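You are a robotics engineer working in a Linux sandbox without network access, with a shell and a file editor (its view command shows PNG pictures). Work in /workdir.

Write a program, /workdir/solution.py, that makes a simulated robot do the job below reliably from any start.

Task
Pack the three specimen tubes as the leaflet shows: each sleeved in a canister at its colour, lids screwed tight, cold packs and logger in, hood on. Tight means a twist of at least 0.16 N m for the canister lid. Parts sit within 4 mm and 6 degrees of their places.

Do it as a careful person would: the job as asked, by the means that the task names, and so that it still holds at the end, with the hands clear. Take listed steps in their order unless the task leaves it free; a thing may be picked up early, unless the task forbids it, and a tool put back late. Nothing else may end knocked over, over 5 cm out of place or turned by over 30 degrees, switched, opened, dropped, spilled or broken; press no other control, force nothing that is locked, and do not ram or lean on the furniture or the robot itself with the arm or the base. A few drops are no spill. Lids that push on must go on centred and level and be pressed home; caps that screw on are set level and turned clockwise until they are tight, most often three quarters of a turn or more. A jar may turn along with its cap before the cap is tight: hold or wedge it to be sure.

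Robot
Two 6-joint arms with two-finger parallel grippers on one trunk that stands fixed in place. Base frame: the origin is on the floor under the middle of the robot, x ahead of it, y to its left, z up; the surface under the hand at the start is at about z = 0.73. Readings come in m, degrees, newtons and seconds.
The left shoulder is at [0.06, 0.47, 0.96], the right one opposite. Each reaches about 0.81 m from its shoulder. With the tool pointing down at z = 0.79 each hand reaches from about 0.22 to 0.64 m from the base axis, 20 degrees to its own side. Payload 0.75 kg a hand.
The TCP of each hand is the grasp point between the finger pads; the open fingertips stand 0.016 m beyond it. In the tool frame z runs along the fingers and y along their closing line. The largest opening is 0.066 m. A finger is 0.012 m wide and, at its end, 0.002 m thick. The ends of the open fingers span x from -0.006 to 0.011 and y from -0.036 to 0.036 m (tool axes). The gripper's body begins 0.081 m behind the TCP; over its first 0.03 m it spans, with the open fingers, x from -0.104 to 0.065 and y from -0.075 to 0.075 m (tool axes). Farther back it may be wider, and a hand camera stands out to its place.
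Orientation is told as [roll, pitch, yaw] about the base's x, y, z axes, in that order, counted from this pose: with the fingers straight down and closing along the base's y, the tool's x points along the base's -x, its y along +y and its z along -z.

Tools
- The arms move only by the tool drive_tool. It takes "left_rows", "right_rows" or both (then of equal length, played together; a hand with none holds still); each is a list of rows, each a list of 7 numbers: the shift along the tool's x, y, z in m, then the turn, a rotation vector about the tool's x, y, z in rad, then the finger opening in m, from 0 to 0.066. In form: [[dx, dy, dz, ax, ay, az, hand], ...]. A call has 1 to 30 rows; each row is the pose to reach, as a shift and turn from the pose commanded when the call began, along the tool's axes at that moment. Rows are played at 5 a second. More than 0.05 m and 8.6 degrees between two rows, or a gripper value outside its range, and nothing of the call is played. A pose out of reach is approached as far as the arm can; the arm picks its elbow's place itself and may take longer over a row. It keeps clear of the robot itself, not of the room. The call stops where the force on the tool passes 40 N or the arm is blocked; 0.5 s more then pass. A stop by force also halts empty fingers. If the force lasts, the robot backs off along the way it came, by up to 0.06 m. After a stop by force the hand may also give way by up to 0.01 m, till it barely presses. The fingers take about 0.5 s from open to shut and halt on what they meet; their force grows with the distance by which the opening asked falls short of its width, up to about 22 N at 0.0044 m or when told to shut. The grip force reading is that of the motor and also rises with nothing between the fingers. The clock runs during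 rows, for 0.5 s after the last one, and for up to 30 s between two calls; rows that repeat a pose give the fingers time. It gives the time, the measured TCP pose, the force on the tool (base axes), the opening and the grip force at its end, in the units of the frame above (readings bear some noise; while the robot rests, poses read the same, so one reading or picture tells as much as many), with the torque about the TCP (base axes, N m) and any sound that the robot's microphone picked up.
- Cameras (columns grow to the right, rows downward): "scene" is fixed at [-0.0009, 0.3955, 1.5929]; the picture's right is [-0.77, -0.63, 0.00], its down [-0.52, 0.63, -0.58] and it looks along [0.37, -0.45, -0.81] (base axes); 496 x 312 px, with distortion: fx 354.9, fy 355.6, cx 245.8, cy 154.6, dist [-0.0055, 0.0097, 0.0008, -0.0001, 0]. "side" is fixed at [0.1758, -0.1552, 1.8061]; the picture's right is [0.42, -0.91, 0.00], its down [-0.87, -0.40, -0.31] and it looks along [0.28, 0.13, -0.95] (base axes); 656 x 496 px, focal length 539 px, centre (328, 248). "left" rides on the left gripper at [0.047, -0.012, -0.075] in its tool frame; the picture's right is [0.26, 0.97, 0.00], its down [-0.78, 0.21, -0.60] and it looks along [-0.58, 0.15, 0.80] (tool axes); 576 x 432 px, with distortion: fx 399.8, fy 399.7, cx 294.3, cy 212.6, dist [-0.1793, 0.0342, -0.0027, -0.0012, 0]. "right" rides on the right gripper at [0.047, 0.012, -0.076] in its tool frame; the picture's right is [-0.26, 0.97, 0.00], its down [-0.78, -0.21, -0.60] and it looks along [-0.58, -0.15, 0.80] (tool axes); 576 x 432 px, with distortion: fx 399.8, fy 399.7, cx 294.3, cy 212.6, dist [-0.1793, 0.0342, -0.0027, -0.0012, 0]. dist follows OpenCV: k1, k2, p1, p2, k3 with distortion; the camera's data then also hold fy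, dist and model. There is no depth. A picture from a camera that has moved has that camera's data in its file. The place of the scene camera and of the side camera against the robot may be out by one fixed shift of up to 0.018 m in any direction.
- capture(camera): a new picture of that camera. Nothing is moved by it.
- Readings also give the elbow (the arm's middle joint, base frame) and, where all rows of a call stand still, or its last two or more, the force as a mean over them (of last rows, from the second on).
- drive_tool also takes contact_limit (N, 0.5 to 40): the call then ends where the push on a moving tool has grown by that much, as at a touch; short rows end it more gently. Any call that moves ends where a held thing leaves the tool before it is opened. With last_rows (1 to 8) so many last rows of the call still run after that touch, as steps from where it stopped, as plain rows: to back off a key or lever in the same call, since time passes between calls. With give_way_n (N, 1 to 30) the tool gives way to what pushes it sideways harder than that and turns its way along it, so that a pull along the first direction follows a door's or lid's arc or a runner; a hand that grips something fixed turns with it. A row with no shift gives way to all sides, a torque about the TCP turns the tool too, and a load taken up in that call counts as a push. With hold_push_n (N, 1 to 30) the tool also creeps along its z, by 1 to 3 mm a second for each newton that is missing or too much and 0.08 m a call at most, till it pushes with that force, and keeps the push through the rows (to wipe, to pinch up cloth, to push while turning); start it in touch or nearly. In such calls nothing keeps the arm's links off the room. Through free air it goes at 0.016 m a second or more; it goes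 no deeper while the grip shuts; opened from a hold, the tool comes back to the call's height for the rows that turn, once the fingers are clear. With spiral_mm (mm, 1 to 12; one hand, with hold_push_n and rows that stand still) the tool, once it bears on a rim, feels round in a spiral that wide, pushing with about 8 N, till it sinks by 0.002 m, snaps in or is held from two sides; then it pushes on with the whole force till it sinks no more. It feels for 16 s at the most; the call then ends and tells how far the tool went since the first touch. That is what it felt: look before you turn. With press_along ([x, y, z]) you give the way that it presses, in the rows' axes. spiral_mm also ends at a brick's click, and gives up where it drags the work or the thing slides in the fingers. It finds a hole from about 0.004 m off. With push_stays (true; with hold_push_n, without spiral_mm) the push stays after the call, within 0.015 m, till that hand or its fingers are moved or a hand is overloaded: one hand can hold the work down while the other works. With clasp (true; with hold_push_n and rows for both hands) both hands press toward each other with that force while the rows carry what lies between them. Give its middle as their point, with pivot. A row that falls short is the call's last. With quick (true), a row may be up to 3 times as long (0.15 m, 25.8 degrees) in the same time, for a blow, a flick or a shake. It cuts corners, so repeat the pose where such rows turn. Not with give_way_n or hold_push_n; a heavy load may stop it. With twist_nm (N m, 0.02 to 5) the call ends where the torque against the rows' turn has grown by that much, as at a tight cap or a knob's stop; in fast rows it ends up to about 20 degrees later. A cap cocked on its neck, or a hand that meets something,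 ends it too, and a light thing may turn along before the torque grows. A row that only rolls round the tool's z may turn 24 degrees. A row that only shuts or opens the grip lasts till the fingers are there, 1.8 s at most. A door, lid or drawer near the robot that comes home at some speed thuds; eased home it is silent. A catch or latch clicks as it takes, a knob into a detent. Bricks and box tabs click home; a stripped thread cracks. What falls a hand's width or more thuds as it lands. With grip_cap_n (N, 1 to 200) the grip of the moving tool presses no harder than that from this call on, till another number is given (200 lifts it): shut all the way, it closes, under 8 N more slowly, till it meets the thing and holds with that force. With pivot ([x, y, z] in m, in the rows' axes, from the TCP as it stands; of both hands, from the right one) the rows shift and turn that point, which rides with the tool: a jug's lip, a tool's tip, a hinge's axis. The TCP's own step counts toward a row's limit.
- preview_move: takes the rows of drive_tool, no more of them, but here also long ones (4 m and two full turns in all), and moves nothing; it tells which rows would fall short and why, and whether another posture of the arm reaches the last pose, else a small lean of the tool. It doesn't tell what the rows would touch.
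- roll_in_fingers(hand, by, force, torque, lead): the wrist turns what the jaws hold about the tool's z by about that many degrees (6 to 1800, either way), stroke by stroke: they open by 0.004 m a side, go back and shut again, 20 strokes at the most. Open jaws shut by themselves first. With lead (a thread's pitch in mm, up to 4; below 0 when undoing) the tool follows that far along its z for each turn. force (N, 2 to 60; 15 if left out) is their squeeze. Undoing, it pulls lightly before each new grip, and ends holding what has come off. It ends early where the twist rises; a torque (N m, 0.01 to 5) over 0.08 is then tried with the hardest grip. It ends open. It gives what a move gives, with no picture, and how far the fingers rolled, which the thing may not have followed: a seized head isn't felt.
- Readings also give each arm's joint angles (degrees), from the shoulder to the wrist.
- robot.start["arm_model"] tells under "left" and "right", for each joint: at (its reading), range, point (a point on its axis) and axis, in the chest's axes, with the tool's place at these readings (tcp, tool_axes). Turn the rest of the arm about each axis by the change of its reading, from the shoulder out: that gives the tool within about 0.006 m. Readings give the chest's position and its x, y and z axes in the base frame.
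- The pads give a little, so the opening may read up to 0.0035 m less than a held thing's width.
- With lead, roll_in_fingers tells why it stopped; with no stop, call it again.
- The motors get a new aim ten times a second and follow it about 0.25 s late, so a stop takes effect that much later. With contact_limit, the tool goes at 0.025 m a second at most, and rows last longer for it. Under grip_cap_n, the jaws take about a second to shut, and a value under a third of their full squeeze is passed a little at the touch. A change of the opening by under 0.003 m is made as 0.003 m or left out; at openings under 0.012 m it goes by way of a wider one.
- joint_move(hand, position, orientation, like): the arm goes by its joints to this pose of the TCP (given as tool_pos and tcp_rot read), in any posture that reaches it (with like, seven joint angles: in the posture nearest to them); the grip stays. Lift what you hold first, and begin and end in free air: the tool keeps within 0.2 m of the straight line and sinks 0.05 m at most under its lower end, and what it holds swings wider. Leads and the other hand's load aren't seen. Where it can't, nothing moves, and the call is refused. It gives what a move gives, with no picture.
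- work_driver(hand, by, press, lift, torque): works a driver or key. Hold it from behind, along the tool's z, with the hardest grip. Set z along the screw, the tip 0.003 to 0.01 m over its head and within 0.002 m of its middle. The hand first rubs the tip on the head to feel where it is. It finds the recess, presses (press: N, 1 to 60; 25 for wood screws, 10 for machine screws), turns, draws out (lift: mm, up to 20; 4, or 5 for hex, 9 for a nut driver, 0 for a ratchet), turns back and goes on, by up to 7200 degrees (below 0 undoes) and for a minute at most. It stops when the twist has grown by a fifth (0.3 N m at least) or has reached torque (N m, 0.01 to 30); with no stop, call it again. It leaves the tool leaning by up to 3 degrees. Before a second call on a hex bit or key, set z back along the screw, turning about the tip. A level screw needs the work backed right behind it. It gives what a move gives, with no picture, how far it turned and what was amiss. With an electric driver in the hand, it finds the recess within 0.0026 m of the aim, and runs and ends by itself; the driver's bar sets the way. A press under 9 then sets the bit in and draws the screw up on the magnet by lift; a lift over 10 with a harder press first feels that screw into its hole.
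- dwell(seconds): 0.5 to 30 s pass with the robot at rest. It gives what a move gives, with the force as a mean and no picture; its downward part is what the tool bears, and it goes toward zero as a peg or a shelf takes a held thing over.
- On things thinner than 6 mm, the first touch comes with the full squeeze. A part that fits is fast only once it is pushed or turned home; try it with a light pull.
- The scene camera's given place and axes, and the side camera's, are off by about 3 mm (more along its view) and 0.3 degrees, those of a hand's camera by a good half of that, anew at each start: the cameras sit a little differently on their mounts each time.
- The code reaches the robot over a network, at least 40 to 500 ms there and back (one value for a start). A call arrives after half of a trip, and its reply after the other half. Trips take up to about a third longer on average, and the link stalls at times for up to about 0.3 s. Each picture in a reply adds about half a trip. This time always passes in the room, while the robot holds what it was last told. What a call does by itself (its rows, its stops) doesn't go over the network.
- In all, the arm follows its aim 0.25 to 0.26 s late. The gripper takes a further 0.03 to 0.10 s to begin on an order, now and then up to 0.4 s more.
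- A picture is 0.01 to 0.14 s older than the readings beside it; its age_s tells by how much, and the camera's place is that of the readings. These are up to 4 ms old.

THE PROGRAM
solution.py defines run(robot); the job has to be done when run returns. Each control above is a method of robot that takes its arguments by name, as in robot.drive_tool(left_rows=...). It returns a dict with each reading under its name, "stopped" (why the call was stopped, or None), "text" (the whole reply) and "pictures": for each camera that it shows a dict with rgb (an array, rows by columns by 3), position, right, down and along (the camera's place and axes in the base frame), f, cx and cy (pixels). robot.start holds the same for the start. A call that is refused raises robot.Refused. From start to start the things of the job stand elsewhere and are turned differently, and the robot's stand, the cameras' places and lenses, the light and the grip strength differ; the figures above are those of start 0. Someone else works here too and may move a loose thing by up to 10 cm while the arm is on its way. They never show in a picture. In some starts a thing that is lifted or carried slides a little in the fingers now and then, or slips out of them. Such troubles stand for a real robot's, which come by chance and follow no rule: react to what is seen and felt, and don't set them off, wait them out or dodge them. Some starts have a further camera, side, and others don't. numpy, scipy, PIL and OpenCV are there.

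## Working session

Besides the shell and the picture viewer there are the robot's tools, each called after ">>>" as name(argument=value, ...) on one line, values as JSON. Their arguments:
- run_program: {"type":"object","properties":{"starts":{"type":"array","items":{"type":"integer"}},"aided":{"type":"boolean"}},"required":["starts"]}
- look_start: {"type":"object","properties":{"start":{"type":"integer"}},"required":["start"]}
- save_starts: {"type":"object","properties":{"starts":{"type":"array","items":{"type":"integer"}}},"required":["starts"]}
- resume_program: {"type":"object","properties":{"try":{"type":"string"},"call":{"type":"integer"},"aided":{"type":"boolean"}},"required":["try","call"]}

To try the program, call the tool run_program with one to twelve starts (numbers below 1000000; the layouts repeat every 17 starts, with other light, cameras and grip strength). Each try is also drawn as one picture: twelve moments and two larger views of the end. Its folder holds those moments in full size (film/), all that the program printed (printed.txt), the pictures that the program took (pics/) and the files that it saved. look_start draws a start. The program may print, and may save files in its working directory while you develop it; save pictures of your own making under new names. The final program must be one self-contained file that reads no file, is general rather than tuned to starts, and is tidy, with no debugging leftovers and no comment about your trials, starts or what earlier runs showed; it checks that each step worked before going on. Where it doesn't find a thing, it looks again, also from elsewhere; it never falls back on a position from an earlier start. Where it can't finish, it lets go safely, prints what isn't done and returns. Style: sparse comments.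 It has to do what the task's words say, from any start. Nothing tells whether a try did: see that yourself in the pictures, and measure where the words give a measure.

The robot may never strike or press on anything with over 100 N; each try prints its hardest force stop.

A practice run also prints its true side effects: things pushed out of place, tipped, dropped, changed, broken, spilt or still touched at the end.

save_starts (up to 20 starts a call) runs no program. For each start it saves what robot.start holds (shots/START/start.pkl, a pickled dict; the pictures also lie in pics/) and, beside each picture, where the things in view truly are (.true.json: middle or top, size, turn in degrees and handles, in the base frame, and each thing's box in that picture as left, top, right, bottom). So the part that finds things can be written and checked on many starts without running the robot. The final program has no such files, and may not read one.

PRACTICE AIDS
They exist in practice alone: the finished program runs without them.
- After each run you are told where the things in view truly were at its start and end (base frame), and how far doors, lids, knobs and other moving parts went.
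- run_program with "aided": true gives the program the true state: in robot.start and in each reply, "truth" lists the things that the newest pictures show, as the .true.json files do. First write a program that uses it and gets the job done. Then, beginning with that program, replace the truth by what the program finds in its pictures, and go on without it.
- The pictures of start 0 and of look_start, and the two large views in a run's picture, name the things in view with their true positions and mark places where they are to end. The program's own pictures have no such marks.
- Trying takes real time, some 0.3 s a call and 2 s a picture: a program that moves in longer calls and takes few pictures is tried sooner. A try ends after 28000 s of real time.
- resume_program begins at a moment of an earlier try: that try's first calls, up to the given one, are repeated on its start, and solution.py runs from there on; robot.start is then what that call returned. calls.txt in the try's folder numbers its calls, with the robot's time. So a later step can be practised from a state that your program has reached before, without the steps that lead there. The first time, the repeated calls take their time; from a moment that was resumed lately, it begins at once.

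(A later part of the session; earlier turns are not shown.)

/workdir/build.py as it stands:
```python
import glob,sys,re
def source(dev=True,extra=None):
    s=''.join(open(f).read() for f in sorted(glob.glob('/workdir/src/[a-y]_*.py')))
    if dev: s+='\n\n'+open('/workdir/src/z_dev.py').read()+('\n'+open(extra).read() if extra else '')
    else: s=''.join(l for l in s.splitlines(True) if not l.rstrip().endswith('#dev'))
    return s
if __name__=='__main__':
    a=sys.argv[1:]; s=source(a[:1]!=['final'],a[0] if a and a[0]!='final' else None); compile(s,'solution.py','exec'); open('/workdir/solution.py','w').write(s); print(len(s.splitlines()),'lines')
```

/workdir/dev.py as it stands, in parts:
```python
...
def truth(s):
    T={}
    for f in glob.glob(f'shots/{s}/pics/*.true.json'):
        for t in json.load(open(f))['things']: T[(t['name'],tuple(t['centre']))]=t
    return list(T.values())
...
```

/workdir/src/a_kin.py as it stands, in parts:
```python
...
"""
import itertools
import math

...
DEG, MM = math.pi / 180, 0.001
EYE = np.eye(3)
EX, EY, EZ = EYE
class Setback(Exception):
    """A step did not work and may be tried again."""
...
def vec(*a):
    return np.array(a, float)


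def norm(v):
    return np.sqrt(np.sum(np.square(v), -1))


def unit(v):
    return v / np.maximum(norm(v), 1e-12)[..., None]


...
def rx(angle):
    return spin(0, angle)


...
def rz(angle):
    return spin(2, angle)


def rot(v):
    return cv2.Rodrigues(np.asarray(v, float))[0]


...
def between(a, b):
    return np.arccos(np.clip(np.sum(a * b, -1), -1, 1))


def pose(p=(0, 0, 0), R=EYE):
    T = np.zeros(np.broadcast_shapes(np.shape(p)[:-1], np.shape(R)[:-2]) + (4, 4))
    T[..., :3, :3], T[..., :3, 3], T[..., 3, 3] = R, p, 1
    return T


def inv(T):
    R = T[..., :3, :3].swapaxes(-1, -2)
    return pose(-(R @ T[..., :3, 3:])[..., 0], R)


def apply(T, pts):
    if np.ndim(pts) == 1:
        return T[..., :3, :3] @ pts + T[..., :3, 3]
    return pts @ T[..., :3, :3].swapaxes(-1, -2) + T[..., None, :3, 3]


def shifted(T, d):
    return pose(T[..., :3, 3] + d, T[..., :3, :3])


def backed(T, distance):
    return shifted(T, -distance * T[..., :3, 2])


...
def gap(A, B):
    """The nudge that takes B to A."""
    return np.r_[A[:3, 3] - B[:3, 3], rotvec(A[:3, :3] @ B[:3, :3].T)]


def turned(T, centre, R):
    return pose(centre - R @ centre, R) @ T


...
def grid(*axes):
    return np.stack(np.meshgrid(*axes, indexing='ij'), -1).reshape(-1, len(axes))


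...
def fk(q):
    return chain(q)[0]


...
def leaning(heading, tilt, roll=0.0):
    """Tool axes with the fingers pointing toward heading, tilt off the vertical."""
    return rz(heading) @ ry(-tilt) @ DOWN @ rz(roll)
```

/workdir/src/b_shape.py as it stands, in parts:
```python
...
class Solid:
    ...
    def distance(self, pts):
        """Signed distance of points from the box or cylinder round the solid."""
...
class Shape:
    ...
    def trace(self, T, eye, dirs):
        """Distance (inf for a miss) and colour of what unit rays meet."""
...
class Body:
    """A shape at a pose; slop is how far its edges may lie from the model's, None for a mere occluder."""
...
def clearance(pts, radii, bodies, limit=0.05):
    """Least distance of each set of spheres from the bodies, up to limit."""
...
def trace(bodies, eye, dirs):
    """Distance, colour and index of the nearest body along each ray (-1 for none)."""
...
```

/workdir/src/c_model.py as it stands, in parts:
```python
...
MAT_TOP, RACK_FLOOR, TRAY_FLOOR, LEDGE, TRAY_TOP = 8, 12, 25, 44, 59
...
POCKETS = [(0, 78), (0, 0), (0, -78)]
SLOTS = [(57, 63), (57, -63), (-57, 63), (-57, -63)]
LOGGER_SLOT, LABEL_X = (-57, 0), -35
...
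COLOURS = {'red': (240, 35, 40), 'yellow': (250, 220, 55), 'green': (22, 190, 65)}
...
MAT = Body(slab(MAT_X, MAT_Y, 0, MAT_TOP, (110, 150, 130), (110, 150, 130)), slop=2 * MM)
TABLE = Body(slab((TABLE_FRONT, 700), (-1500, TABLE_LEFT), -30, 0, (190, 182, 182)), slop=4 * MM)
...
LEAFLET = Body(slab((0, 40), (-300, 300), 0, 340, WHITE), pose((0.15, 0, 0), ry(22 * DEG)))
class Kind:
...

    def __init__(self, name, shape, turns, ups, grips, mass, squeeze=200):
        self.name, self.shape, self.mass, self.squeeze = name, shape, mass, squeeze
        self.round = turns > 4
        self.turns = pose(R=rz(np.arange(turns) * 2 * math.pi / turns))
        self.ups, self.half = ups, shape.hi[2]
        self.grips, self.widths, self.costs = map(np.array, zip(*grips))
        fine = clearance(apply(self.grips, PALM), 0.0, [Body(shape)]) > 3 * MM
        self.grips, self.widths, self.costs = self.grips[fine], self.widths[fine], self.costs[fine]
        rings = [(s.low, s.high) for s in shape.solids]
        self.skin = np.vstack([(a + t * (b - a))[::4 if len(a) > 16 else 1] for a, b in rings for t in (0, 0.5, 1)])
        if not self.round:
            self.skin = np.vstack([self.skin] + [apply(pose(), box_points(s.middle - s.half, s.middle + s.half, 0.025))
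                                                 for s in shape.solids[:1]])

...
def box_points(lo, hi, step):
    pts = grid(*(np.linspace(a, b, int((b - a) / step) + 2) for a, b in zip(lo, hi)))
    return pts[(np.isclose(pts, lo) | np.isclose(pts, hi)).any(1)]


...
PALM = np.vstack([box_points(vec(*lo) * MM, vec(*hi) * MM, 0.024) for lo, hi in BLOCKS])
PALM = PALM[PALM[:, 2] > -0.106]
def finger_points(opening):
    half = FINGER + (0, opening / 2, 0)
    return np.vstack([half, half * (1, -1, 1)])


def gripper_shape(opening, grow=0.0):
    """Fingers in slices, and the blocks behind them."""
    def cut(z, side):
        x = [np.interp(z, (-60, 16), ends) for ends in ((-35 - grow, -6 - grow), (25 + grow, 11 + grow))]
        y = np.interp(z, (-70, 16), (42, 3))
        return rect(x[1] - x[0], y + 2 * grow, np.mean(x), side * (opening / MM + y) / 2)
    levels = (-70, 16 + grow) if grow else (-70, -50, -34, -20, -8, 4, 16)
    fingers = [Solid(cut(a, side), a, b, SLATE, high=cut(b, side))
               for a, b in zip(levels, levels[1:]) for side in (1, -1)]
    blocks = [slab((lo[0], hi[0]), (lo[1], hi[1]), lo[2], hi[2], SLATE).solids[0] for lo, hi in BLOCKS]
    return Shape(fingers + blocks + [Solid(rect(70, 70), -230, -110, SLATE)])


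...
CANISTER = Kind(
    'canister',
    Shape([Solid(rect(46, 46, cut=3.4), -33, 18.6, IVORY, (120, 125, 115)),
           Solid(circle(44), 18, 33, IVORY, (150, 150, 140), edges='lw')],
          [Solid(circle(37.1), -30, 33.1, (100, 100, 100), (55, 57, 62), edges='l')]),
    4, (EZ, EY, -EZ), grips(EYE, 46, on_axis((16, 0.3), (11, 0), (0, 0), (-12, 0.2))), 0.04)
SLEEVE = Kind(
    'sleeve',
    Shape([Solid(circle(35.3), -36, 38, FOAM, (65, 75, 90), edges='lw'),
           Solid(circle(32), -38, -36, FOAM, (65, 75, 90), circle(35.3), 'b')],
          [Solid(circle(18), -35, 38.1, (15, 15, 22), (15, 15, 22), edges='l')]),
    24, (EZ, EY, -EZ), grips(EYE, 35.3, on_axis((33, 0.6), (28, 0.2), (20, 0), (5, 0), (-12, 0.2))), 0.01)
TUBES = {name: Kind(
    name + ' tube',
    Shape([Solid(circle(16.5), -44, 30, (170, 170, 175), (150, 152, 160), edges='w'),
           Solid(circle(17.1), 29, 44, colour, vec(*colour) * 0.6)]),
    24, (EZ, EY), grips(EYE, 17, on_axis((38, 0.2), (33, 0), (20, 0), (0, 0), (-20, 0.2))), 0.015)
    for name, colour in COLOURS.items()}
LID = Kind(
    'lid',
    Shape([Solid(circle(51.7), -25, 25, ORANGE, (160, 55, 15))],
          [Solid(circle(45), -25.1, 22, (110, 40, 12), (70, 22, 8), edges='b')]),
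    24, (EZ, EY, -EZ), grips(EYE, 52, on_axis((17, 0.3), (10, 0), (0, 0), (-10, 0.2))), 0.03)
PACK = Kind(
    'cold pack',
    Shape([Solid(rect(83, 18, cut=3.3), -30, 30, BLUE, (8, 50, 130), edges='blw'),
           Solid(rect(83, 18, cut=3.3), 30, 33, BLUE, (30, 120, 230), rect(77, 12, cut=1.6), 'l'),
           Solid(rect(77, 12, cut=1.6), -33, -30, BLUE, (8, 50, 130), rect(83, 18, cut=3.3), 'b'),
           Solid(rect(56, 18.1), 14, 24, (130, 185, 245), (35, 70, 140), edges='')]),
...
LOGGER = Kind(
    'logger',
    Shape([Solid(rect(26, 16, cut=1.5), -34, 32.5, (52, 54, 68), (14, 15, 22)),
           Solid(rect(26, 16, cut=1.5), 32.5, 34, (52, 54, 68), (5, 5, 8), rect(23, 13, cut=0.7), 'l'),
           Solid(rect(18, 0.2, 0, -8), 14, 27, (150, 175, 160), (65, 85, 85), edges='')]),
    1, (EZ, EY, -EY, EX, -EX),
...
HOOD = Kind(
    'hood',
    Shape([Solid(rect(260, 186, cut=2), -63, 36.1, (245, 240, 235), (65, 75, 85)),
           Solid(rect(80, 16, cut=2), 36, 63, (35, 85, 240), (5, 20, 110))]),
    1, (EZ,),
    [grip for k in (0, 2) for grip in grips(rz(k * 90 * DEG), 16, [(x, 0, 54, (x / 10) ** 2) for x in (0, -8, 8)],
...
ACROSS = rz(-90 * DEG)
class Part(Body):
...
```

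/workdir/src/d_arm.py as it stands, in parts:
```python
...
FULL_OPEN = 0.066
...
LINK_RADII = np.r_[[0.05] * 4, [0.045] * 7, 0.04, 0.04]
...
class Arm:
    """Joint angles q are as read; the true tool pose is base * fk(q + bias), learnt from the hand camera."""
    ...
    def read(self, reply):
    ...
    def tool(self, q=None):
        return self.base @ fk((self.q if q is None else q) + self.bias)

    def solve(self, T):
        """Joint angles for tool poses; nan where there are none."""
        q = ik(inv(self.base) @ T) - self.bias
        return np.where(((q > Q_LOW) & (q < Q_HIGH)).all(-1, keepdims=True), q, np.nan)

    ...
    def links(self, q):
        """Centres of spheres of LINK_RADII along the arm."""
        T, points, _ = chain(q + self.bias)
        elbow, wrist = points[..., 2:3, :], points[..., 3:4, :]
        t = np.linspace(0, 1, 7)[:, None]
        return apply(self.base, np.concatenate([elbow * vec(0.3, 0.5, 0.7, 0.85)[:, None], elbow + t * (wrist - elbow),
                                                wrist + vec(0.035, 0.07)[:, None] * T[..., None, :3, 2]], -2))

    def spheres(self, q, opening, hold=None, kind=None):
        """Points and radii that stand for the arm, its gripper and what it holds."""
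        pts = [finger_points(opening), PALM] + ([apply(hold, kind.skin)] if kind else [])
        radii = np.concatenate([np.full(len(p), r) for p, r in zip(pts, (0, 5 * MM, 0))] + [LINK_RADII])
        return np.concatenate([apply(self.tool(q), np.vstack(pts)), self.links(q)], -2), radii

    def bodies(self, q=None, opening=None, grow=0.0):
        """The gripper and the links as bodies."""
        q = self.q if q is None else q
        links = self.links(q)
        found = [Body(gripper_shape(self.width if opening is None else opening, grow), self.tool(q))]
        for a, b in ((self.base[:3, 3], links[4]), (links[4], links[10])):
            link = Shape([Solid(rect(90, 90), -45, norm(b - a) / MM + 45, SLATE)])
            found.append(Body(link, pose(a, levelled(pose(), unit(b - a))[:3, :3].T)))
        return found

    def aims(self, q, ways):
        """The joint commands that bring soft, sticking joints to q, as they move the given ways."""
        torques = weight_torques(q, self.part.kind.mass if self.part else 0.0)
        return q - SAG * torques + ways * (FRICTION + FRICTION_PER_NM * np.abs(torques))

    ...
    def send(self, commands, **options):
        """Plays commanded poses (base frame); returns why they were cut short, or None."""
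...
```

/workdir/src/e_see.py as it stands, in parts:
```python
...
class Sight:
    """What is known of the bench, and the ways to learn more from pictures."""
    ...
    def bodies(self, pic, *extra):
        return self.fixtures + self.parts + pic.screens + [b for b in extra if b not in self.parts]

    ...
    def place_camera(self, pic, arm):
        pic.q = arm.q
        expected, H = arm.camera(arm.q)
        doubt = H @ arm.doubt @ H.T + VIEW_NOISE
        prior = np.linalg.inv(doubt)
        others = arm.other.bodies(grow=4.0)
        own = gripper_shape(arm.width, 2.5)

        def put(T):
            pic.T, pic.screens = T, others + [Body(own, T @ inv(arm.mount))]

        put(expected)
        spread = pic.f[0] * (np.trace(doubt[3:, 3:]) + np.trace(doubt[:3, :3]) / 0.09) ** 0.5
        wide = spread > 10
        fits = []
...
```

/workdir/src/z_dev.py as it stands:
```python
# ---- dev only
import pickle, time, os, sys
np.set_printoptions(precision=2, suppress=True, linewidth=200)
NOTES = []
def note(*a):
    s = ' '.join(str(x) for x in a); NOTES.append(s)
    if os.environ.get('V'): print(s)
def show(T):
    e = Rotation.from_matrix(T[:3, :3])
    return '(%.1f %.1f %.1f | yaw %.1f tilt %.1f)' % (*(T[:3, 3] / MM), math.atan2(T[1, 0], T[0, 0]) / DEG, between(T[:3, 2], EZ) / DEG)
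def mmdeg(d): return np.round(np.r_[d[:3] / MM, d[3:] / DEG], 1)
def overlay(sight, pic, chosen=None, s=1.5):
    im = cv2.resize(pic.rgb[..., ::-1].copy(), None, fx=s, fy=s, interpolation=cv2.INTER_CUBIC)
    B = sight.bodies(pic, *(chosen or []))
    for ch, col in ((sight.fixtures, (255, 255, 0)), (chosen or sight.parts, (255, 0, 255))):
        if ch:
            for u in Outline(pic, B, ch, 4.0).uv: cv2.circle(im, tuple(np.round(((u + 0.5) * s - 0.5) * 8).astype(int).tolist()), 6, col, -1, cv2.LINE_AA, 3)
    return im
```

```bash
cd /workdir && cat > src/f_plan.py <<'E'


# ---------------------------------------------------------------- planning

HOVER = 0.014
PLAY = vec(7, 3.5) * MM


def over(x):
    return np.maximum(x, 0) ** 2


def strain(q):
    """How awkward joint angles are; inf for none."""
    a = q / DEG
    cost = (0.5 * over((-48 - a[..., 2]) / 8) + over((28 - a[..., 4]) / 15) + over((a[..., 4] - 100) / 12)
            + 0.6 * (a[..., 3] / 100) ** 2 + (a[..., 5] / 130) ** 4)
    return np.where(np.isnan(cost), np.inf, cost)


class Goal:
    """Where a part is to sit: sunk by depth into the tray or into another part, or on the mat."""

    def __init__(self, T, depth=0.0, drop=0.0, inside=None, lean=False):
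        self.T, self.depth, self.drop, self.inside, self.lean = T, depth, drop, inside, lean

    def variants(self, kind):
        """Poses at which the part may be let go, how far above its seat they are and what that costs."""
        found = [(self.T, 0.0, 0.0)]
        for angle in (-3, 3, -5, 5, -7, 7) * self.lean:
            rise = self.depth - min(0.02, 0.005 + 0.0013 / math.tan(abs(angle) * DEG))
            mouth = apply(self.T, (self.depth - kind.half - 0.008) * EZ)
            T = turned(shifted(self.T, rise * EZ), mouth, rot(self.T[:3, 0] * angle * DEG))
            found.append((T, rise, 2 + abs(angle) / 2))
        poses, rises, costs = (np.repeat(column, len(kind.turns), 0) for column in map(np.array, zip(*found)))
        return poses @ np.tile(kind.turns, (len(found), 1, 1)), rises, costs


class Way:
    """One way for an arm to hold a part at a pose."""

    def __init__(self, arm, grip, width, T, opening, goal):
        self.arm, self.grip, self.width, self.T, self.opening, self.goal = arm, grip, width, T, opening, goal


class Ways:
    """For each grip the cheapest way to take a part at a goal or to leave it there.

    floor is a lower bound on each grip's cost, exact once check has tested that grip for collisions.
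    """

    def __init__(self, arm, kind, goal, obstacles, grips=None, extra=0.0):
        self.arm, self.goal, self.obstacles = arm, goal, obstacles
        self.grips, self.widths, costs = grips or (kind.grips, kind.widths, kind.costs / 2)
        self.poses, self.rises, pose_costs = goal.variants(kind)
        tilt = between(np.einsum('vij,gj->gvi', self.poses[:, :3, :3], self.grips[:, :3, 2]), -EZ)
        self.costs = np.full(tilt.shape, np.inf)
        g, v = np.nonzero(tilt < 78 * DEG)
        tools = self.poses[v] @ self.grips[g]
        cost = strain(arm.solve(tools))
        fine = cost < np.inf
        g, v, tools, cost = g[fine], v[fine], tools[fine], cost[fine]
        lifted = shifted(tools, (goal.depth + HOVER - self.rises[v])[:, None] * EZ)
        cost = np.maximum(cost, np.maximum(strain(arm.solve(lifted)), strain(arm.solve(backed(tools, 0.04)))))
        self.costs[g, v] = cost + 0.6 * (tilt[g, v] / (45 * DEG)) ** 2 + costs[g] + pose_costs[v] + extra
        self.floor = self.costs.min(1)
        self.best = {}

    def check(self, g):
        self.floor[g], self.best[g] = np.inf, None
        openings = np.minimum(self.widths[g] + 2 * PLAY, FULL_OPEN)
        drops = np.arange(0, self.goal.drop + 1e-6, 0.004)
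        order = np.argsort(self.costs[g])
        for batch in np.array_split(order, len(order) // 4 + 1):
            batch = batch[self.costs[g, batch] < self.floor[g]]
            if not len(batch):
                break
            poses = shifted(self.poses[batch, None], drops[:, None] * EZ)
            q = self.arm.solve(poses @ self.grips[g])
            for k, opening in enumerate(openings):
                room = np.nan_to_num(clearance(*self.arm.spheres(q, opening), self.obstacles, 0.01)) / MM
                cost = self.costs[g, batch, None] + drops / 0.012 + over((7 - room) / 4) + 0.5 * k
                cost[(room < 1.2) | np.isnan(q[..., 0])] = np.inf
                i, j = np.unravel_index(cost.argmin(), cost.shape)
                if cost[i, j] < self.floor[g]:
                    self.floor[g] = cost[i, j]
                    self.best[g] = Way(self.arm, self.grips[g], self.widths[g], poses[i, j], opening, self.goal)
                if self.floor[g] < self.costs[g, batch[0]] + 0.5:
                    break


class InHand:
    """Stands in for the Ways to take a part that an arm already holds."""

    def __init__(self, arm):
        self.arm, self.floor = arm, np.zeros(1)
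        self.best = {0: Way(arm, inv(arm.hold), arm.width, None, min(arm.width + 0.014, FULL_OPEN), None)}


def cheapest(tables, bound=np.inf, barred=()):
    """The cost and the ways of the grip that suits all tables best, if that costs less than bound."""
    while True:
        total = sum(table.floor for table in tables)
        total[list(barred)] = np.inf
        g = int(total.argmin())
        if total[g] >= bound:
            return np.inf, None, None
        unchecked = [table for table in tables if g not in table.best]
        if not unchecked:
            return total[g], [table.best[g] for table in tables], g
        unchecked[0].check(g)


def ranked(table, count, bound):
    found = {}
    while len(found) < count:
        cost, ways, g = cheapest([table], bound, found)
        if ways is None:
            break
        found[g] = (cost, ways[0])
    return list(found.values())


class Plan:
    """How to take a part, and then either where to leave it or how to pass it to the other hand."""

    def __init__(self, cost=np.inf, take=None, leave=None, meet=None):
        self.cost, self.take, self.leave, self.meet = cost, take, leave, meet


class Planner:
    def __init__(self, sight, arms):
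        self.sight, self.arms = sight, arms

    def obstacles(self, *without):
        return [b for b in self.sight.fixtures + [LEAFLET] + self.sight.parts if b not in without]

    def where_it_is(self, part):
        """The goal that describes a resting part: depth is how far it has to rise to be free."""
        rises = np.arange(0.01, 0.1, 0.004)
        holders = self.sight.fixtures + [p for p in self.sight.parts if p.placed and p is not part]
        room = clearance(apply(shifted(part.T, rises[:, None] * EZ), part.kind.skin), 0.0, holders)
        return Goal(part.T, rises[np.argmax(room > 0.006)] - 0.004)

    def spots(self, part):
        """Free places on the mat to stand a part on, the handiest for both arms first."""
        xy = grid(np.arange(-0.16, 0.11, 0.015), np.arange(-0.2, 0.33, 0.015))
        room = clearance(np.c_[xy, np.full(len(xy), 0.021)][:, None], 0.0, self.obstacles(part, MAT, TABLE), 0.08)
        reach = np.max([norm(xy - arm.base[:2, 3]) for arm in self.arms], 0)
        cost = np.where(room > norm(part.shape.hi[:2]) + 0.008, reach - 1.5 * room, np.inf)
        for _ in range(4):
            k = cost.argmin()
            if cost[k] < np.inf:
                for yaw in [0] if part.kind.round else np.arange(0, 360 / len(part.kind.turns), 30) * DEG:
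                    yield Goal(pose(np.r_[xy[k], MAT_TOP * MM + part.kind.half], rz(yaw)))
            cost[norm(xy - xy[k]) < 0.06] = np.inf

    def plan(self, part, goal, barred=()):
        """The cheapest start toward a goal: straight, by way of the mat, or from hand to hand."""
        kind, obstacles = part.kind, self.obstacles(part)
        arms = [part.holder] if part.holder else self.arms
        held = part.holder and (inv(part.holder.hold)[None], [part.holder.width], np.zeros(1))
        start = None if held else self.where_it_is(part)
        takes = {arm: InHand(arm) if held else Ways(arm, kind, start, obstacles) for arm in arms}
        for way in barred:
            if way.arm in takes and not held:
                near = (norm(kind.grips[:, :3, 3] - way.grip[:3, 3]) < 0.006) & (
                    between(kind.grips[:, :3, 2], way.grip[:3, 2]) < 12 * DEG)
                takes[way.arm].costs[near] += 1
                takes[way.arm].floor[near] += 1
        finals = {arm: Ways(arm, kind, goal, obstacles) for arm in self.arms}
        best = Plan()
        for arm in arms:
            final = Ways(arm, kind, goal, obstacles, held) if held else finals[arm]
            cost, ways, _ = cheapest([takes[arm], final], min(best.cost, 14))
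            best = Plan(cost, *ways) if ways else best
        onward = {arm: [finals[arm]] for arm in self.arms}
        if best.cost > kind.detour + 1 and kind is not HOOD:
            for spot in self.spots(part) if kind.stands else ():
                rest = min(cheapest([Ways(arm, kind, spot, obstacles), finals[arm]], 12)[0] for arm in self.arms)
                if rest + kind.detour > best.cost:
                    continue
                for arm in arms:
                    leave = Ways(arm, kind, spot, obstacles, held, rest + kind.detour)
                    cost, ways, _ = cheapest([takes[arm], leave], min(best.cost, 20))
                    best = Plan(cost, *ways) if ways else best
                if len(onward[arms[0].other]) < 2 and rest < np.inf:
                    for arm in self.arms:
                        onward[arm].append(Ways(arm, kind, spot, obstacles, extra=rest + kind.detour))
                if best.cost < rest + kind.detour + 1.2 < kind.detour + 4:
                    break
            for arm in arms:
                best = self.passing(kind, takes[arm], onward[arm.other], best)
        return best

    def passing(self, kind, takes, onward, best):
        """A plan that passes the part to the other hand, if there is one better than best."""
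        toll = 3.0 if not kind.stands else 5.0
        gives = ranked(takes, 40, min(best.cost - toll, 8))
        if not gives:
            return best
        bound = min(best.cost - toll - gives[0][0], 14)
        gets = [found for table in onward for found in ranked(table, 40, bound)]
        giver = takes.arm
        pairs = sorted(((a + b + toll, give, get) for a, give in gives for b, get in gets), key=lambda p: p[0])
        tries = 0
        for cost, give, get in pairs:
            if cost > best.cost - 0.3 or tries > 12:
                break
            grips = kind.turns @ get.grip
            grips = grips[between(grips[:, :3, 2], give.grip[:3, 2]) > 60 * DEG]
            if not len(grips) or norm(grips[:, :3, 3] - give.grip[:3, 3]).max() < 0.014:
                continue
            pts = apply(grips, np.vstack([finger_points(get.width), finger_points(get.width + 0.014), PALM]))
            room = clearance(pts, 0.0, [Body(gripper_shape(round(w, 3)), give.grip)
                                        for w in (give.width, give.opening)], 0.012) / MM
            if room.max() < 4.5:
                continue
            tries += 1
            awkward, T, k = self.meeting(giver, give.grip, grips[room >= 4.5], over((11 - room[room >= 4.5]) / 5))
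            if cost + awkward < best.cost:
                meet = Way(giver.other, grips[room >= 4.5][k], get.width, T, get.width + 0.014, None)
                best = Plan(cost + awkward, give, meet=meet)
        return best

    def meeting(self, giver, grip, others, costs):
        """The handiest pose in the air for a part in one grip to be taken by one of the others."""
        middle = (giver.base[:3, 3] + giver.other.base[:3, 3]) / 2
        places = vec(middle[0], middle[1], 0) + grid((0.26, 0.33), (-0.06, 0, 0.06), (0.24,))
        R = leaning(*(grid(np.arange(-20, 141, 20) * -giver.side, np.arange(0, 111, 18), np.arange(-90, 91, 22.5))
                      * DEG).T)
        tools = pose(places[:, None], R).reshape(-1, 4, 4)
        first = giver.solve(tools)
        tools, first = tools[strain(first) < 2], first[strain(first) < 2]
        parts = tools @ inv(grip)
        taking = parts[:, None] @ others
        second = giver.other.solve(taking)
        cost = (strain(first)[:, None] + np.maximum(strain(second), strain(giver.other.solve(backed(taking, 0.07))))
                + costs + 0.15 * between(parts[:, :3, 2], EZ)[:, None] ** 2)
        for i, k in zip(*np.unravel_index(np.argsort(cost, None)[:30], cost.shape)):
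            if cost[i, k] == np.inf:
                break
            room = [clearance(*arm.spheres(q, 0.04), self.obstacles(giver.part))
                    for arm, q in ((giver, first[i]), (giver.other, second[i, k]))]
            apart = clearance(giver.other.links(second[i, k]), LINK_RADII, giver.bodies(first[i], 0.04))
            if min(room) > 0.03 and apart > 0.02:
                return cost[i, k] / 2, parts[i], k
        return np.inf, None, None

    def raised(self, arm, q, rise):
        T = shifted(arm.tool(q), rise * EZ)
        inward = unit((arm.base[:3, 3] - T[:3, 3]) * (1, 1, 0))
        found = arm.solve(shifted(T, np.arange(0, 1.5 * rise, 0.01)[:, None] * inward))
        found = found[~np.isnan(found[:, 0])]
        return found[0] if len(found) else None

    def route(self, arm, goal, with_other=True):
        """Joint angles to pass through on a free way to goal; None if there is none."""
        obstacles = self.obstacles(arm.part) + (arm.other.bodies() if with_other else [])
        load = (arm.hold, arm.part.kind) if arm.part else ()
        opening = arm.width if arm.part else max(arm.width, arm.opening)

        def room(q):
            return clearance(*arm.spheres(q, opening, *load), obstacles, 0.025)

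        ends = [(arm.tool(q)[:3, 3], room(q)) for q in (arm.q, goal)]
        if with_other and clearance(*arm.spheres(goal, opening, *load), arm.other.bodies()) < 0.004:
            return None
        known = {}

        def free(a, b):
            key = (a.tobytes(), b.tobytes())
            if key not in known:
                q = np.linspace(a, b, 3 + int(np.abs(b - a) @ vec(50, 50, 35, 15, 18, 8)))
                at = arm.tool(q)[:, :3, 3]
                need = np.minimum(0.02, np.min([c - 0.002 + 0.15 * norm(at - p) for p, c in ends], 0))
                known[key] = bool(np.all(room(q) >= need))
            return known[key]

        rises = (0.03, 0.06, 0.1, 0.15, 0.21)
        ups, downs = ([(0, [])] + [(h, [via]) for h in rises for via in [self.raised(arm, q, h)] if via is not None]
                      for q in (arm.q, goal))
        for middle in ([], [arm.home]):
            for (_, up), (_, down) in sorted(itertools.product(ups, downs), key=lambda p: p[0][0] + p[1][0]):
                stops = [arm.q] + up + middle + down + [goal]
                if all(free(a, b) for a, b in zip(stops, stops[1:])):
                    return stops[1:]
        return None

    def vantage(self, arm, target, taste, others=(), distances=(0.2, 0.25, 0.3, 0.36, 0.42)):
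        """Joint angles from which the hand's camera sees target; taste prices the direction and the distance."""
        outward = target - arm.base[:3, 3]
        turns = grid(np.arange(-75, 76, 15), np.arange(-40, 71, 10), np.arange(-75, 76, 25)) * DEG
        R = leaning(math.atan2(outward[1], outward[0]) + turns[:, 0], turns[:, 1], turns[:, 2])
        views = R @ arm.mount[:3, :3] @ unit(vec(0, -0.1, 1))
        far = np.array(distances)[:, None]
        eyes = target - far[..., None] * views
        q = arm.solve(pose(eyes - R @ arm.mount[:3, 3], R))
        cost = 0.5 * strain(q) + np.nan_to_num(taste(views, far, q) + 0.25 * norm(q - arm.q))
        q, eyes = q.reshape(-1, 6), eyes.reshape(-1, 3)
        order = np.argsort(cost, None)[:min(np.isfinite(cost).sum(), 600)]
        marks = target + grid(*[(-0.012, 0.012)] * 3)
        for batch in np.array_split(order, len(order) // 20 + 1):
            room = clearance(*arm.spheres(q[batch], FULL_OPEN), self.obstacles() + list(others), 0.04)
            for k in batch[room > 0.032]:
                met = trace(list(others) + [LEAFLET] + [p for p in self.sight.parts if p.kind is HOOD and not p.holder
                                                        and norm(p.at[:2] - target[:2]) > 0.14],
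                            eyes[k], unit(marks - eyes[k]))[0]
                if np.mean(met < norm(marks - eyes[k]) - 0.015) < 0.3:
                    return q[k]
        return None
E
python - <<'E'
s=open('/workdir/src/c_model.py').read()
s=s.replace("def __init__(self, name, shape, turns, ups, grips, mass, squeeze=200):\n        self.name, self.shape, self.mass, self.squeeze = name, shape, mass, squeeze\n",
"def __init__(self, name, shape, turns, ups, grips, mass, stands=False):\n        self.name, self.shape, self.mass, self.stands = name, shape, mass, stands\n        self.detour = 2.5\n")
s=s.replace("(-12, 0.2))), 0.04)","(-12, 0.2))), 0.04, True)").replace("(-12, 0.2))), 0.01)","(-12, 0.2))), 0.01, True)").replace("(-10, 0.2))), 0.03)\nPACK","(-10, 0.2))), 0.03, True)\nPACK")
s=s.replace("def gripper_shape(opening, grow=0.0):","@functools.lru_cache(100)\ndef gripper_shape(opening, grow=0.0):")
s=s.replace("[apply(pose(), box_points(s.middle - s.half, s.middle + s.half, 0.025))\n                                                 for s in shape.solids[:1]])","[box_points(s.middle - s.half, s.middle + s.half, 0.03)\n                                                 for s in shape.solids[:1]])")
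open('/workdir/src/c_model.py','w').write(s)
s=open('/workdir/src/a_kin.py').read()
s=s.replace("import itertools\n","import functools\nimport itertools\n")
open('/workdir/src/a_kin.py','w').write(s)
s=open('/workdir/src/d_arm.py').read()
s=s.replace("gripper_shape(self.width if opening is None else opening, grow)","gripper_shape(round(self.width if opening is None else opening, 3), grow)")
s+='''
    def miss(self, T, point):
        """How far a point that rides with the tool is from where the tool pose T would have it."""
        return apply(T, point) - apply(self.tool(), point)

    def settle(self, T, point=vec(0, 0, 0), tolerance=0.5 * MM, rounds=4):
        """Trims the joints, in free air, until a point that rides with the tool is where T has it."""
        goal, extra = self.solve(T), np.zeros(6)
        if np.isnan(goal).any():
            raise Setback(f'out of the {self.name} arm\\'s reach')
        for _ in range(rounds):
            miss, before = self.miss(T, point), self.q
            note('settle', self.name, (miss / MM).round(1), ((goal - before) / DEG).round(2))  #dev
            if norm(miss * (1, 1, 0.3)) < tolerance and norm(gap(T, self.tool())[3:]) < 0.6 * DEG:
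                break
            ways = np.sign(goal - before) * (np.abs(goal - before) > vec(0.025, 0.08, 0.08, 0.06, 0.06, 0.15) * DEG)
            pushed = self.aims(np.where(ways, goal, before), ways) + ways * extra
            self.send(self.shoulder @ fk(np.array([pushed, pushed, self.aims(np.where(ways, goal, before), 0)])))
            extra += np.abs(ways) * 0.7 * (goal - self.q) * ways
        return norm(self.miss(T, point)[:2])
'''
open('/workdir/src/d_arm.py','w').write(s)
s=open('/workdir/src/e_see.py').read()
s=s.replace("own = gripper_shape(arm.width, 2.5)","own = gripper_shape(round(arm.width, 3), 2.5)")
open('/workdir/src/e_see.py','w').write(s)
E
cat > dry.py <<'E'
# planner dry run on true layouts with ideal kinematics
import build,dev,sys,time; exec(build.source())
class R: pass
def world(s):
    r=R(); r.start=dev.start(s); o=dev.off(s)+[.455,-.07,.73]; W=pose(o); S=Sight(); A=[Arm(r,h,W) for h in('left','right')]; A[0].other,A[1].other=A[1],A[0]
    for a in A: a.q=a.home
    K={'square':CANISTER,'sleeve':SLEEVE,'lid':LID,'pack':PACK,'logger':LOGGER,'hood':HOOD,**TUBES}
    for t in dev.truth(s):
        k=[K[w] for w in t['name'].split() if w in K][-1] if 'lid' not in t['name'] else LID
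        T=pose(np.array(t['centre'])-o,rz(t['yaw']*DEG)@(rx(90*DEG) if t['tilt']>60 else EYE)); 
        if t['tilt']>60 and k is SLEEVE: T=pose(T[:3,3],rx(-90*DEG))
        S.parts.append(Part(k,T))
    for y in(.29,.2): S.parts.append(Part(LID,pose((-.135,y,.033))))
    return S,A
def goals(S):
    seat=lambda p,k,z,R=EYE: pose((p[0]*MM,p[1]*MM,z*MM+k.half),R)
    for p in POCKETS[::-1]: yield CANISTER,Goal(seat(p,CANISTER,25),.034,.012)
    for p in POCKETS[::-1]: yield SLEEVE,Goal(seat(p,SLEEVE,28),.063,.02)
    for p,c in list(zip(POCKETS,COLOURS))[::-1]: yield TUBES[c],Goal(seat(p,TUBES[c],31),.073,.02)
    for p in POCKETS[::-1]: yield LID,Goal(seat(p,LID,77),.014)
    for p in sorted(SLOTS,key=lambda p:-p[1]): yield PACK,Goal(seat(p,PACK,25,ACROSS),.034,.02,lean=True)
    yield LOGGER,Goal(seat(LOGGER_SLOT,LOGGER,25,ACROSS),.034,.02)
    yield HOOD,Goal(seat((0,0),HOOD,44,ACROSS),.083)
for s in map(int,sys.argv[1:]):
    S,A=world(s); P=Planner(S,A); t0=time.time(); out=[]
    for kind,goal in goals(S):
        c=sorted([p for p in S.parts if p.kind is kind and not p.placed],key=lambda p:(abs(p.T[2,2])>.5 if kind is PACK else 0,abs(p.at[1]))); t=time.time()
        part=c[0]; txt=''
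        d=lambda w:'%s%d'%(w.arm.name[0].upper(),between((w.T@w.grip)[:3,2],-EZ)/DEG)
        for leg in range(7):
            plan=P.plan(part,goal)
            if plan.take is None: txt+=' FAIL'; break
            a=plan.take.arm
            if not part.holder:
                txt+=' [%.1f]'%plan.cost*(leg==0)+d(plan.take); a.q=a.solve(shifted(plan.take.T@plan.take.grip,.04*EZ)); a.part,a.hold,part.holder,a.width=part,inv(plan.take.grip),a,plan.take.width; continue
            a.part=None
            if plan.meet: b=a.other; txt+='~'+d(plan.meet); b.part,b.hold,part.holder,b.width=part,inv(plan.meet.grip),b,plan.meet.width; continue
            part.holder=None; part.T=plan.leave.goal.T; up=(plan.leave.T[2,3]-part.T[2,3])/MM; ln=between(plan.leave.T[:3,2],EZ)/DEG
            txt+='>'+d(plan.leave)+('+%d'%up if up>1 else '')+('/%d'%ln if ln>1 else '')
            if plan.leave.goal is goal: break
            txt+='(%d,%d)'%tuple(part.at[:2]/MM)
        part.T=goal.T; part.placed=True; part.holder=None
        for a in A: a.part=None
        out.append(kind.name[:3]+txt+(' %.0fs'%(time.time()-t) if time.time()-t>3 else ''))
    print(s,'%.0fs'%(time.time()-t0),'; '.join(out),flush=True)
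E
export OMP_NUM_THREADS=1; (timeout 550 python dry.py 0 3 > a.txt 2>&1 &) ; timeout 550 python dry.py 11 8; cat a.txt
```

```text
11 35s can [4.0]L0>L0(-160,70)R7>R7+3; can [3.9]L0>L0(-160,70)R21>R21+8; can [3.4]L42>L42+8; sle [4.0]L7>L7(-160,70)R7>R7 9s; sle [3.7]L49>L49; sle [2.5]L35>L35; gre FAIL 10s; yel [3.2]L49>L49+11; red [2.0]L35>L35+11; lid [0.8]R35>R35; lid [2.9]L49>L49; lid [1.6]L27>L27; col FAIL; col [5.4]R21>R21+19 5s; col [7.7]R27>R27+19; col [3.2]R7>R7+19; log [2.6]R7>R7+16; hoo [1.9]R42>R42
8 56s can [3.5]L0>L0(-160,25)R14>R14+3; can [1.4]L21>L21+8; can [0.6]L0>L0+3; sle [2.5]L35>L35; sle [1.7]L21>L21; sle [3.3]L69>L21 4s; gre [2.2]L35>L35+11; yel [1.5]L21>L21+11; red [1.2]L7>L7+11 3s; lid [1.8]L27>L27; lid [0.4]L14>L14; lid [0.0]L0>L0; col [8.1]R0~L78>L49 15s; col [6.3]R0~L63>L63 21s; col [6.1]R27>R27+12 4s; col [4.5]R7>R7+19 3s; log [2.6]L7>L7+16; hoo [2.4]R48>R48
0 42s can [2.2]R35>R35+8; can [2.6]L35>L35+8; can [1.0]L14>L14+3; sle [3.8]L49>L49 9s; sle [2.1]L27>L27; sle [1.5]L14>L14; gre [3.7]L49>L49+11 8s; yel [2.1]L35>L35+11; red [1.3]L14>L14+11; lid [0.3]R21>R21; lid [1.4]L27>L27; lid [0.4]L14>L14; col [4.7]R27>R27+19 6s; col [3.9]R0>R0+16; col [3.6]R0>R0+19 7s; col [3.7]R7>R7+16; log [2.3]R0>R0+16; hoo [0.3]R8>R8
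```

```bash
cd /workdir && cat a.txt | tail -1; export OMP_NUM_THREADS=1; cat > t2.py <<'E'
src=open('dry.py').read(); exec(src[:src.index('for s in map')])
S,A=world(11); P=Planner(S,A); G=list(goals(S))
for kind,goal in G[:6]:
    p=[p for p in S.parts if p.kind is kind and not p.placed][0]; p.T=goal.T; p.placed=True
kind,goal=G[6]; part=[p for p in S.parts if p.kind is kind][0]; ob=P.obstacles(part)
d=lambda c,w:'%.1f:%d,z%d'%(c,between((w.T@w.grip)[:3,2],-EZ)/DEG,w.grip[2,3]/MM)
tk=Ways(A[0],kind,P.where_it_is(part),ob); print(tk.goal.depth,[d(*x) for x in ranked(tk,40,8)])
fn=Ways(A[1],kind,goal,ob); print([d(*x) for x in ranked(fn,40,14)])
for kind,goal in G[6:12]:
    p=[p for p in S.parts if p.kind is kind and not p.placed][0]; p.T=goal.T; p.placed=True
for kind,goal in G[12:16]:
  part=[p for p in S.parts if p.kind is kind][0]; ob=P.obstacles(part)
  for a in A:
    fn=Ways(a,kind,goal,ob); print(goal.T[:2,3],a.name,np.isfinite(fn.floor).sum(),[d(c,w)+',x%d,+%d/%d'%(w.grip[0,3]/MM,(w.T[2,3]-goal.T[2,3])/MM,between(w.T[:3,2],EZ)/DEG) for c,w in ranked(fn,8,20)])
E
python t2.py
```

```text
0 42s can [2.2]R35>R35+8; can [2.6]L35>L35+8; can [1.0]L14>L14+3; sle [3.8]L49>L49 9s; sle [2.1]L27>L27; sle [1.5]L14>L14; gre [3.7]L49>L49+11 8s; yel [2.1]L35>L35+11; red [1.3]L14>L14+11; lid [0.3]R21>R21; lid [1.4]L27>L27; lid [0.4]L14>L14; col [4.7]R27>R27+19 6s; col [3.9]R0>R0+16; col [3.6]R0>R0+19 7s; col [3.7]R7>R7+16; log [2.3]R0>R0+16; hoo [0.3]R8>R8
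0.030000000000000002 ['0.1:14,z24', '0.1:14,z37', '0.1:21,z37', '0.1:21,z24', '0.2:14,z42', '0.2:14,z4', '0.2:21,z42', '0.2:27,z37', '0.2:27,z24', '0.3:14,z29', '0.3:14,z9', '0.3:14,z42', '0.3:27,z42', '0.4:21,z42', '0.4:21,z29', '0.4:21,z9', '0.4:35,z37', '0.4:35,z24', '0.4:21,z4', '0.4:14,z47', '0.5:21,z47', '0.5:27,z41', '0.5:27,z28', '0.5:27,z8', '0.5:35,z42', '0.6:27,z46', '0.6:27,z4', '0.6:35,z41', '0.7:35,z28', '0.7:35,z8', '0.7:27,z22', '0.7:27,z35', '0.7:35,z46', '0.8:42,z37', '0.8:35,z22', '0.8:35,z35', '0.8:42,z24', '0.9:27,z40', '0.9:42,z42', '0.9:14,z33']
['1.1:14,z47', '1.1:21,z47', '1.2:14,z42', '1.2:21,z42', '1.3:27,z46', '1.3:14,z51', '1.3:14,z42', '1.4:21,z50', '1.4:27,z42', '1.4:21,z42', '1.4:14,z37', '1.5:7,z47', '1.5:35,z46', '1.5:27,z50', '1.5:7,z42', '1.5:14,z46', '1.6:35,z42', '1.6:21,z37', '1.6:27,z41', '1.6:7,z42', '1.6:7,z37', '1.7:21,z45', '1.7:21,z45', '1.7:27,z45', '1.7:35,z44', '1.7:27,z40', '1.7:21,z41', '1.8:27,z37', '1.8:7,z51', '1.8:35,z40', '1.8:35,z49', '1.9:14,z46', '1.9:21,z49', '1.9:35,z41', '1.9:42,z46', '1.9:21,z40', '1.9:7,z46', '1.9:27,z40', '1.9:42,z43', '1.9:27,z45']
[0.06 0.06] left 0 []
[0.06 0.06] right 4 []
[-0.06  0.06] left 372 ['2.1:49,z29,x36,+0/0', '2.1:56,z24,x32,+0/0', '2.2:42,z22,x36,+0/0', '2.2:49,z21,x36,+0/0', '2.2:49,z25,x32,+0/0', '2.3:63,z24,x32,+0/0', '2.3:56,z16,x32,+3/0', '2.3:56,z27,x37,+0/0']
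[-0.06  0.06] right 396 ['3.0:21,z34,x-16,+19/0', '3.0:27,z33,x-2,+19/0', '3.2:35,z33,x-4,+19/0', '3.5:27,z28,x0,+16/0', '3.6:21,z34,x-1,+19/0', '3.8:35,z33,x10,+19/0', '3.9:27,z33,x12,+19/0', '4.0:21,z28,x-14,+16/0']
[ 0.06 -0.06] left 0 []
[ 0.06 -0.06] right 354 ['3.6:35,z33,x-32,+12/0', '3.9:42,z32,x-20,+19/0', '3.9:42,z32,x-33,+19/0', '4.1:35,z28,x-28,+16/0', '4.1:35,z25,x-32,+19/0', '4.2:42,z28,x-29,+19/0', '4.2:35,z33,x-19,+19/0', '4.6:42,z28,x-16,+19/0']
[-0.06 -0.06] left 58 ['8.9:49,z32,x-34,+18/7', '9.3:49,z24,x-34,+18/7', '9.4:56,z31,x-35,+18/7', '9.5:49,z29,x36,+26/7', '9.5:56,z31,x-22,+38/7', '9.6:49,z28,x-29,+38/7', '9.9:56,z23,x-35,+18/7', '10.0:49,z25,x32,+22/7']
[-0.06 -0.06] right 460 ['2.6:7,z34,x28,+16/0', '2.7:7,z33,x18,+16/0', '2.9:0,z34,x17,+19/0', '2.9:7,z27,x17,+19/0', '3.0:14,z28,x28,+19/0', '3.0:7,z28,x29,+19/0', '3.1:14,z34,x27,+16/0', '3.2:7,z34,x15,+19/0']
```

```bash
cd /workdir && pkill -f dry.py; export OMP_NUM_THREADS=1; python - <<'E'
s=open('src/f_plan.py').read()
s=s.replace("for angle in (-3, 3, -5, 5, -7, 7) * self.lean:","for angle in (-3, -5, -7, -9, -11, -13, 3, 5, 7, 9, 11, 13) * self.lean:")
s=s.replace("lifted = shifted(tools, (goal.depth + HOVER - self.rises[v])[:, None] * EZ)","lifted = shifted(tools, (goal.depth + HOVER - self.rises[v])[:, None] * goal.way_out(self.poses[v]))")
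s=s.replace("poses = shifted(self.poses[batch, None], drops[:, None] * EZ)\n","poses = self.poses[batch, None]\n            poses = shifted(poses, drops[:, None] * self.goal.way_out(poses))\n")
s=s.replace("cost[(room < 1.2) | np.isnan(q[..., 0])] = np.inf","cost[(room < 1.2) | np.isnan(q[..., 0]) | (self.rises[batch, None] * drops > 0)] = np.inf")
s=s.replace("over((7 - room) / 4)","over((6 - room) / 4)")
s=s.replace('''    def variants(self, kind):''','''    def way_out(self, T):
        return T[..., :3, 2] if self.lean else EZ

    def variants(self, kind):''')
open('src/f_plan.py','w').write(s)
E
cat > t2.py <<'E'
src=open('dry.py').read(); exec(src[:src.index('for s in map')])
S,A=world(11); P=Planner(S,A); G=list(goals(S))
for kind,goal in G[:6]:
    p=[p for p in S.parts if p.kind is kind and not p.placed][0]; p.T=goal.T; p.placed=True
kind,goal=G[6]; part=[p for p in S.parts if p.kind is kind][0]; ob=P.obstacles(part)
tk=Ways(A[0],kind,P.where_it_is(part),ob); fn=Ways(A[1],kind,goal,ob)
gives=ranked(tk,40,8); gets=ranked(fn,40,14)
for a,give in gives[5::6]:
  out=[]
  for b,get in gets[::4]:
    grips=kind.turns@get.grip; ang=between(grips[:,:3,2],give.grip[:3,2])
    pts = apply(grips, np.vstack([finger_points(get.width), finger_points(get.width + 0.014), PALM]))
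    room = clearance(pts, 0.0, [Body(gripper_shape(round(w, 3)), give.grip) for w in (give.width, give.opening)], 0.012) / MM
    out.append('%d/%.0f'%(ang.max()/DEG,room.max()))
  print(between(give.grip[:3,2],-EZ)/DEG,give.grip[2,3],out)
E
python t2.py; timeout 100 python -X faulthandler -c "
import faulthandler,sys; faulthandler.dump_traceback_later(80); sys.argv=['','3']; exec(open('dry.py').read())" 2>&1 | cut -c1-900 | head
```

```text
14.0 0.04236502669630332 ['27/-7', '27/-9', '42/-18', '49/-17', '42/-17', '21/-12', '35/-17', '49/-15', '42/-18', '21/-12']
14.0 0.009216505327683304 ['27/-21', '27/-22', '42/-19', '49/-23', '42/-16', '21/-22', '35/-22', '49/-13', '42/-16', '21/-20']
21.0 0.009118959737565418 ['35/-21', '35/-21', '49/-19', '55/-18', '49/-20', '28/-18', '42/-16', '55/-13', '49/-20', '28/-19']
27.999999999999993 0.028885471461302124 ['42/-20', '42/-20', '55/-11', '63/-15', '55/-11', '35/-18', '49/-13', '63/-13', '55/-15', '35/-19']
35.0 0.02851952127130302 ['49/-20', '49/-19', '63/-13', '70/-15', '63/-14', '42/-19', '55/-13', '70/-13', '63/-15', '42/-20']
42.0 0.0373108405146273 ['56/-17', '56/-19', '70/-10', '77/-13', '70/-10', '49/-20', '63/-13', '77/-6', '70/-10', '49/-18']
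3 71s can [3.0]R42>R42+3; can [3.2]L0>L0(-160,115)R0>R0+3; can [2.9]L49>L49+3; sle [3.5]L7>L7(-160,115)R0>R0 15s; sle [3.4]L0>L0(-160,115)R0>R0 11s; sle [2.5]L48>L42; gre FAIL 14s; yel [3.7]L49>L49+7 3s; red [1.9]L35>L35+11; lid [0.1]R14>R14; lid [1.6]R42>R42; lid [1.7]L42>L42; col [11.5]R14~L71>L56+13/3 10s; col [3.2]R0>R0+16 6s; col [4.0]R7>R7+16 4s; col [3.3]R7>R7+16; log [2.2]R0>R0+19; hoo [0.5]R11>R11
```

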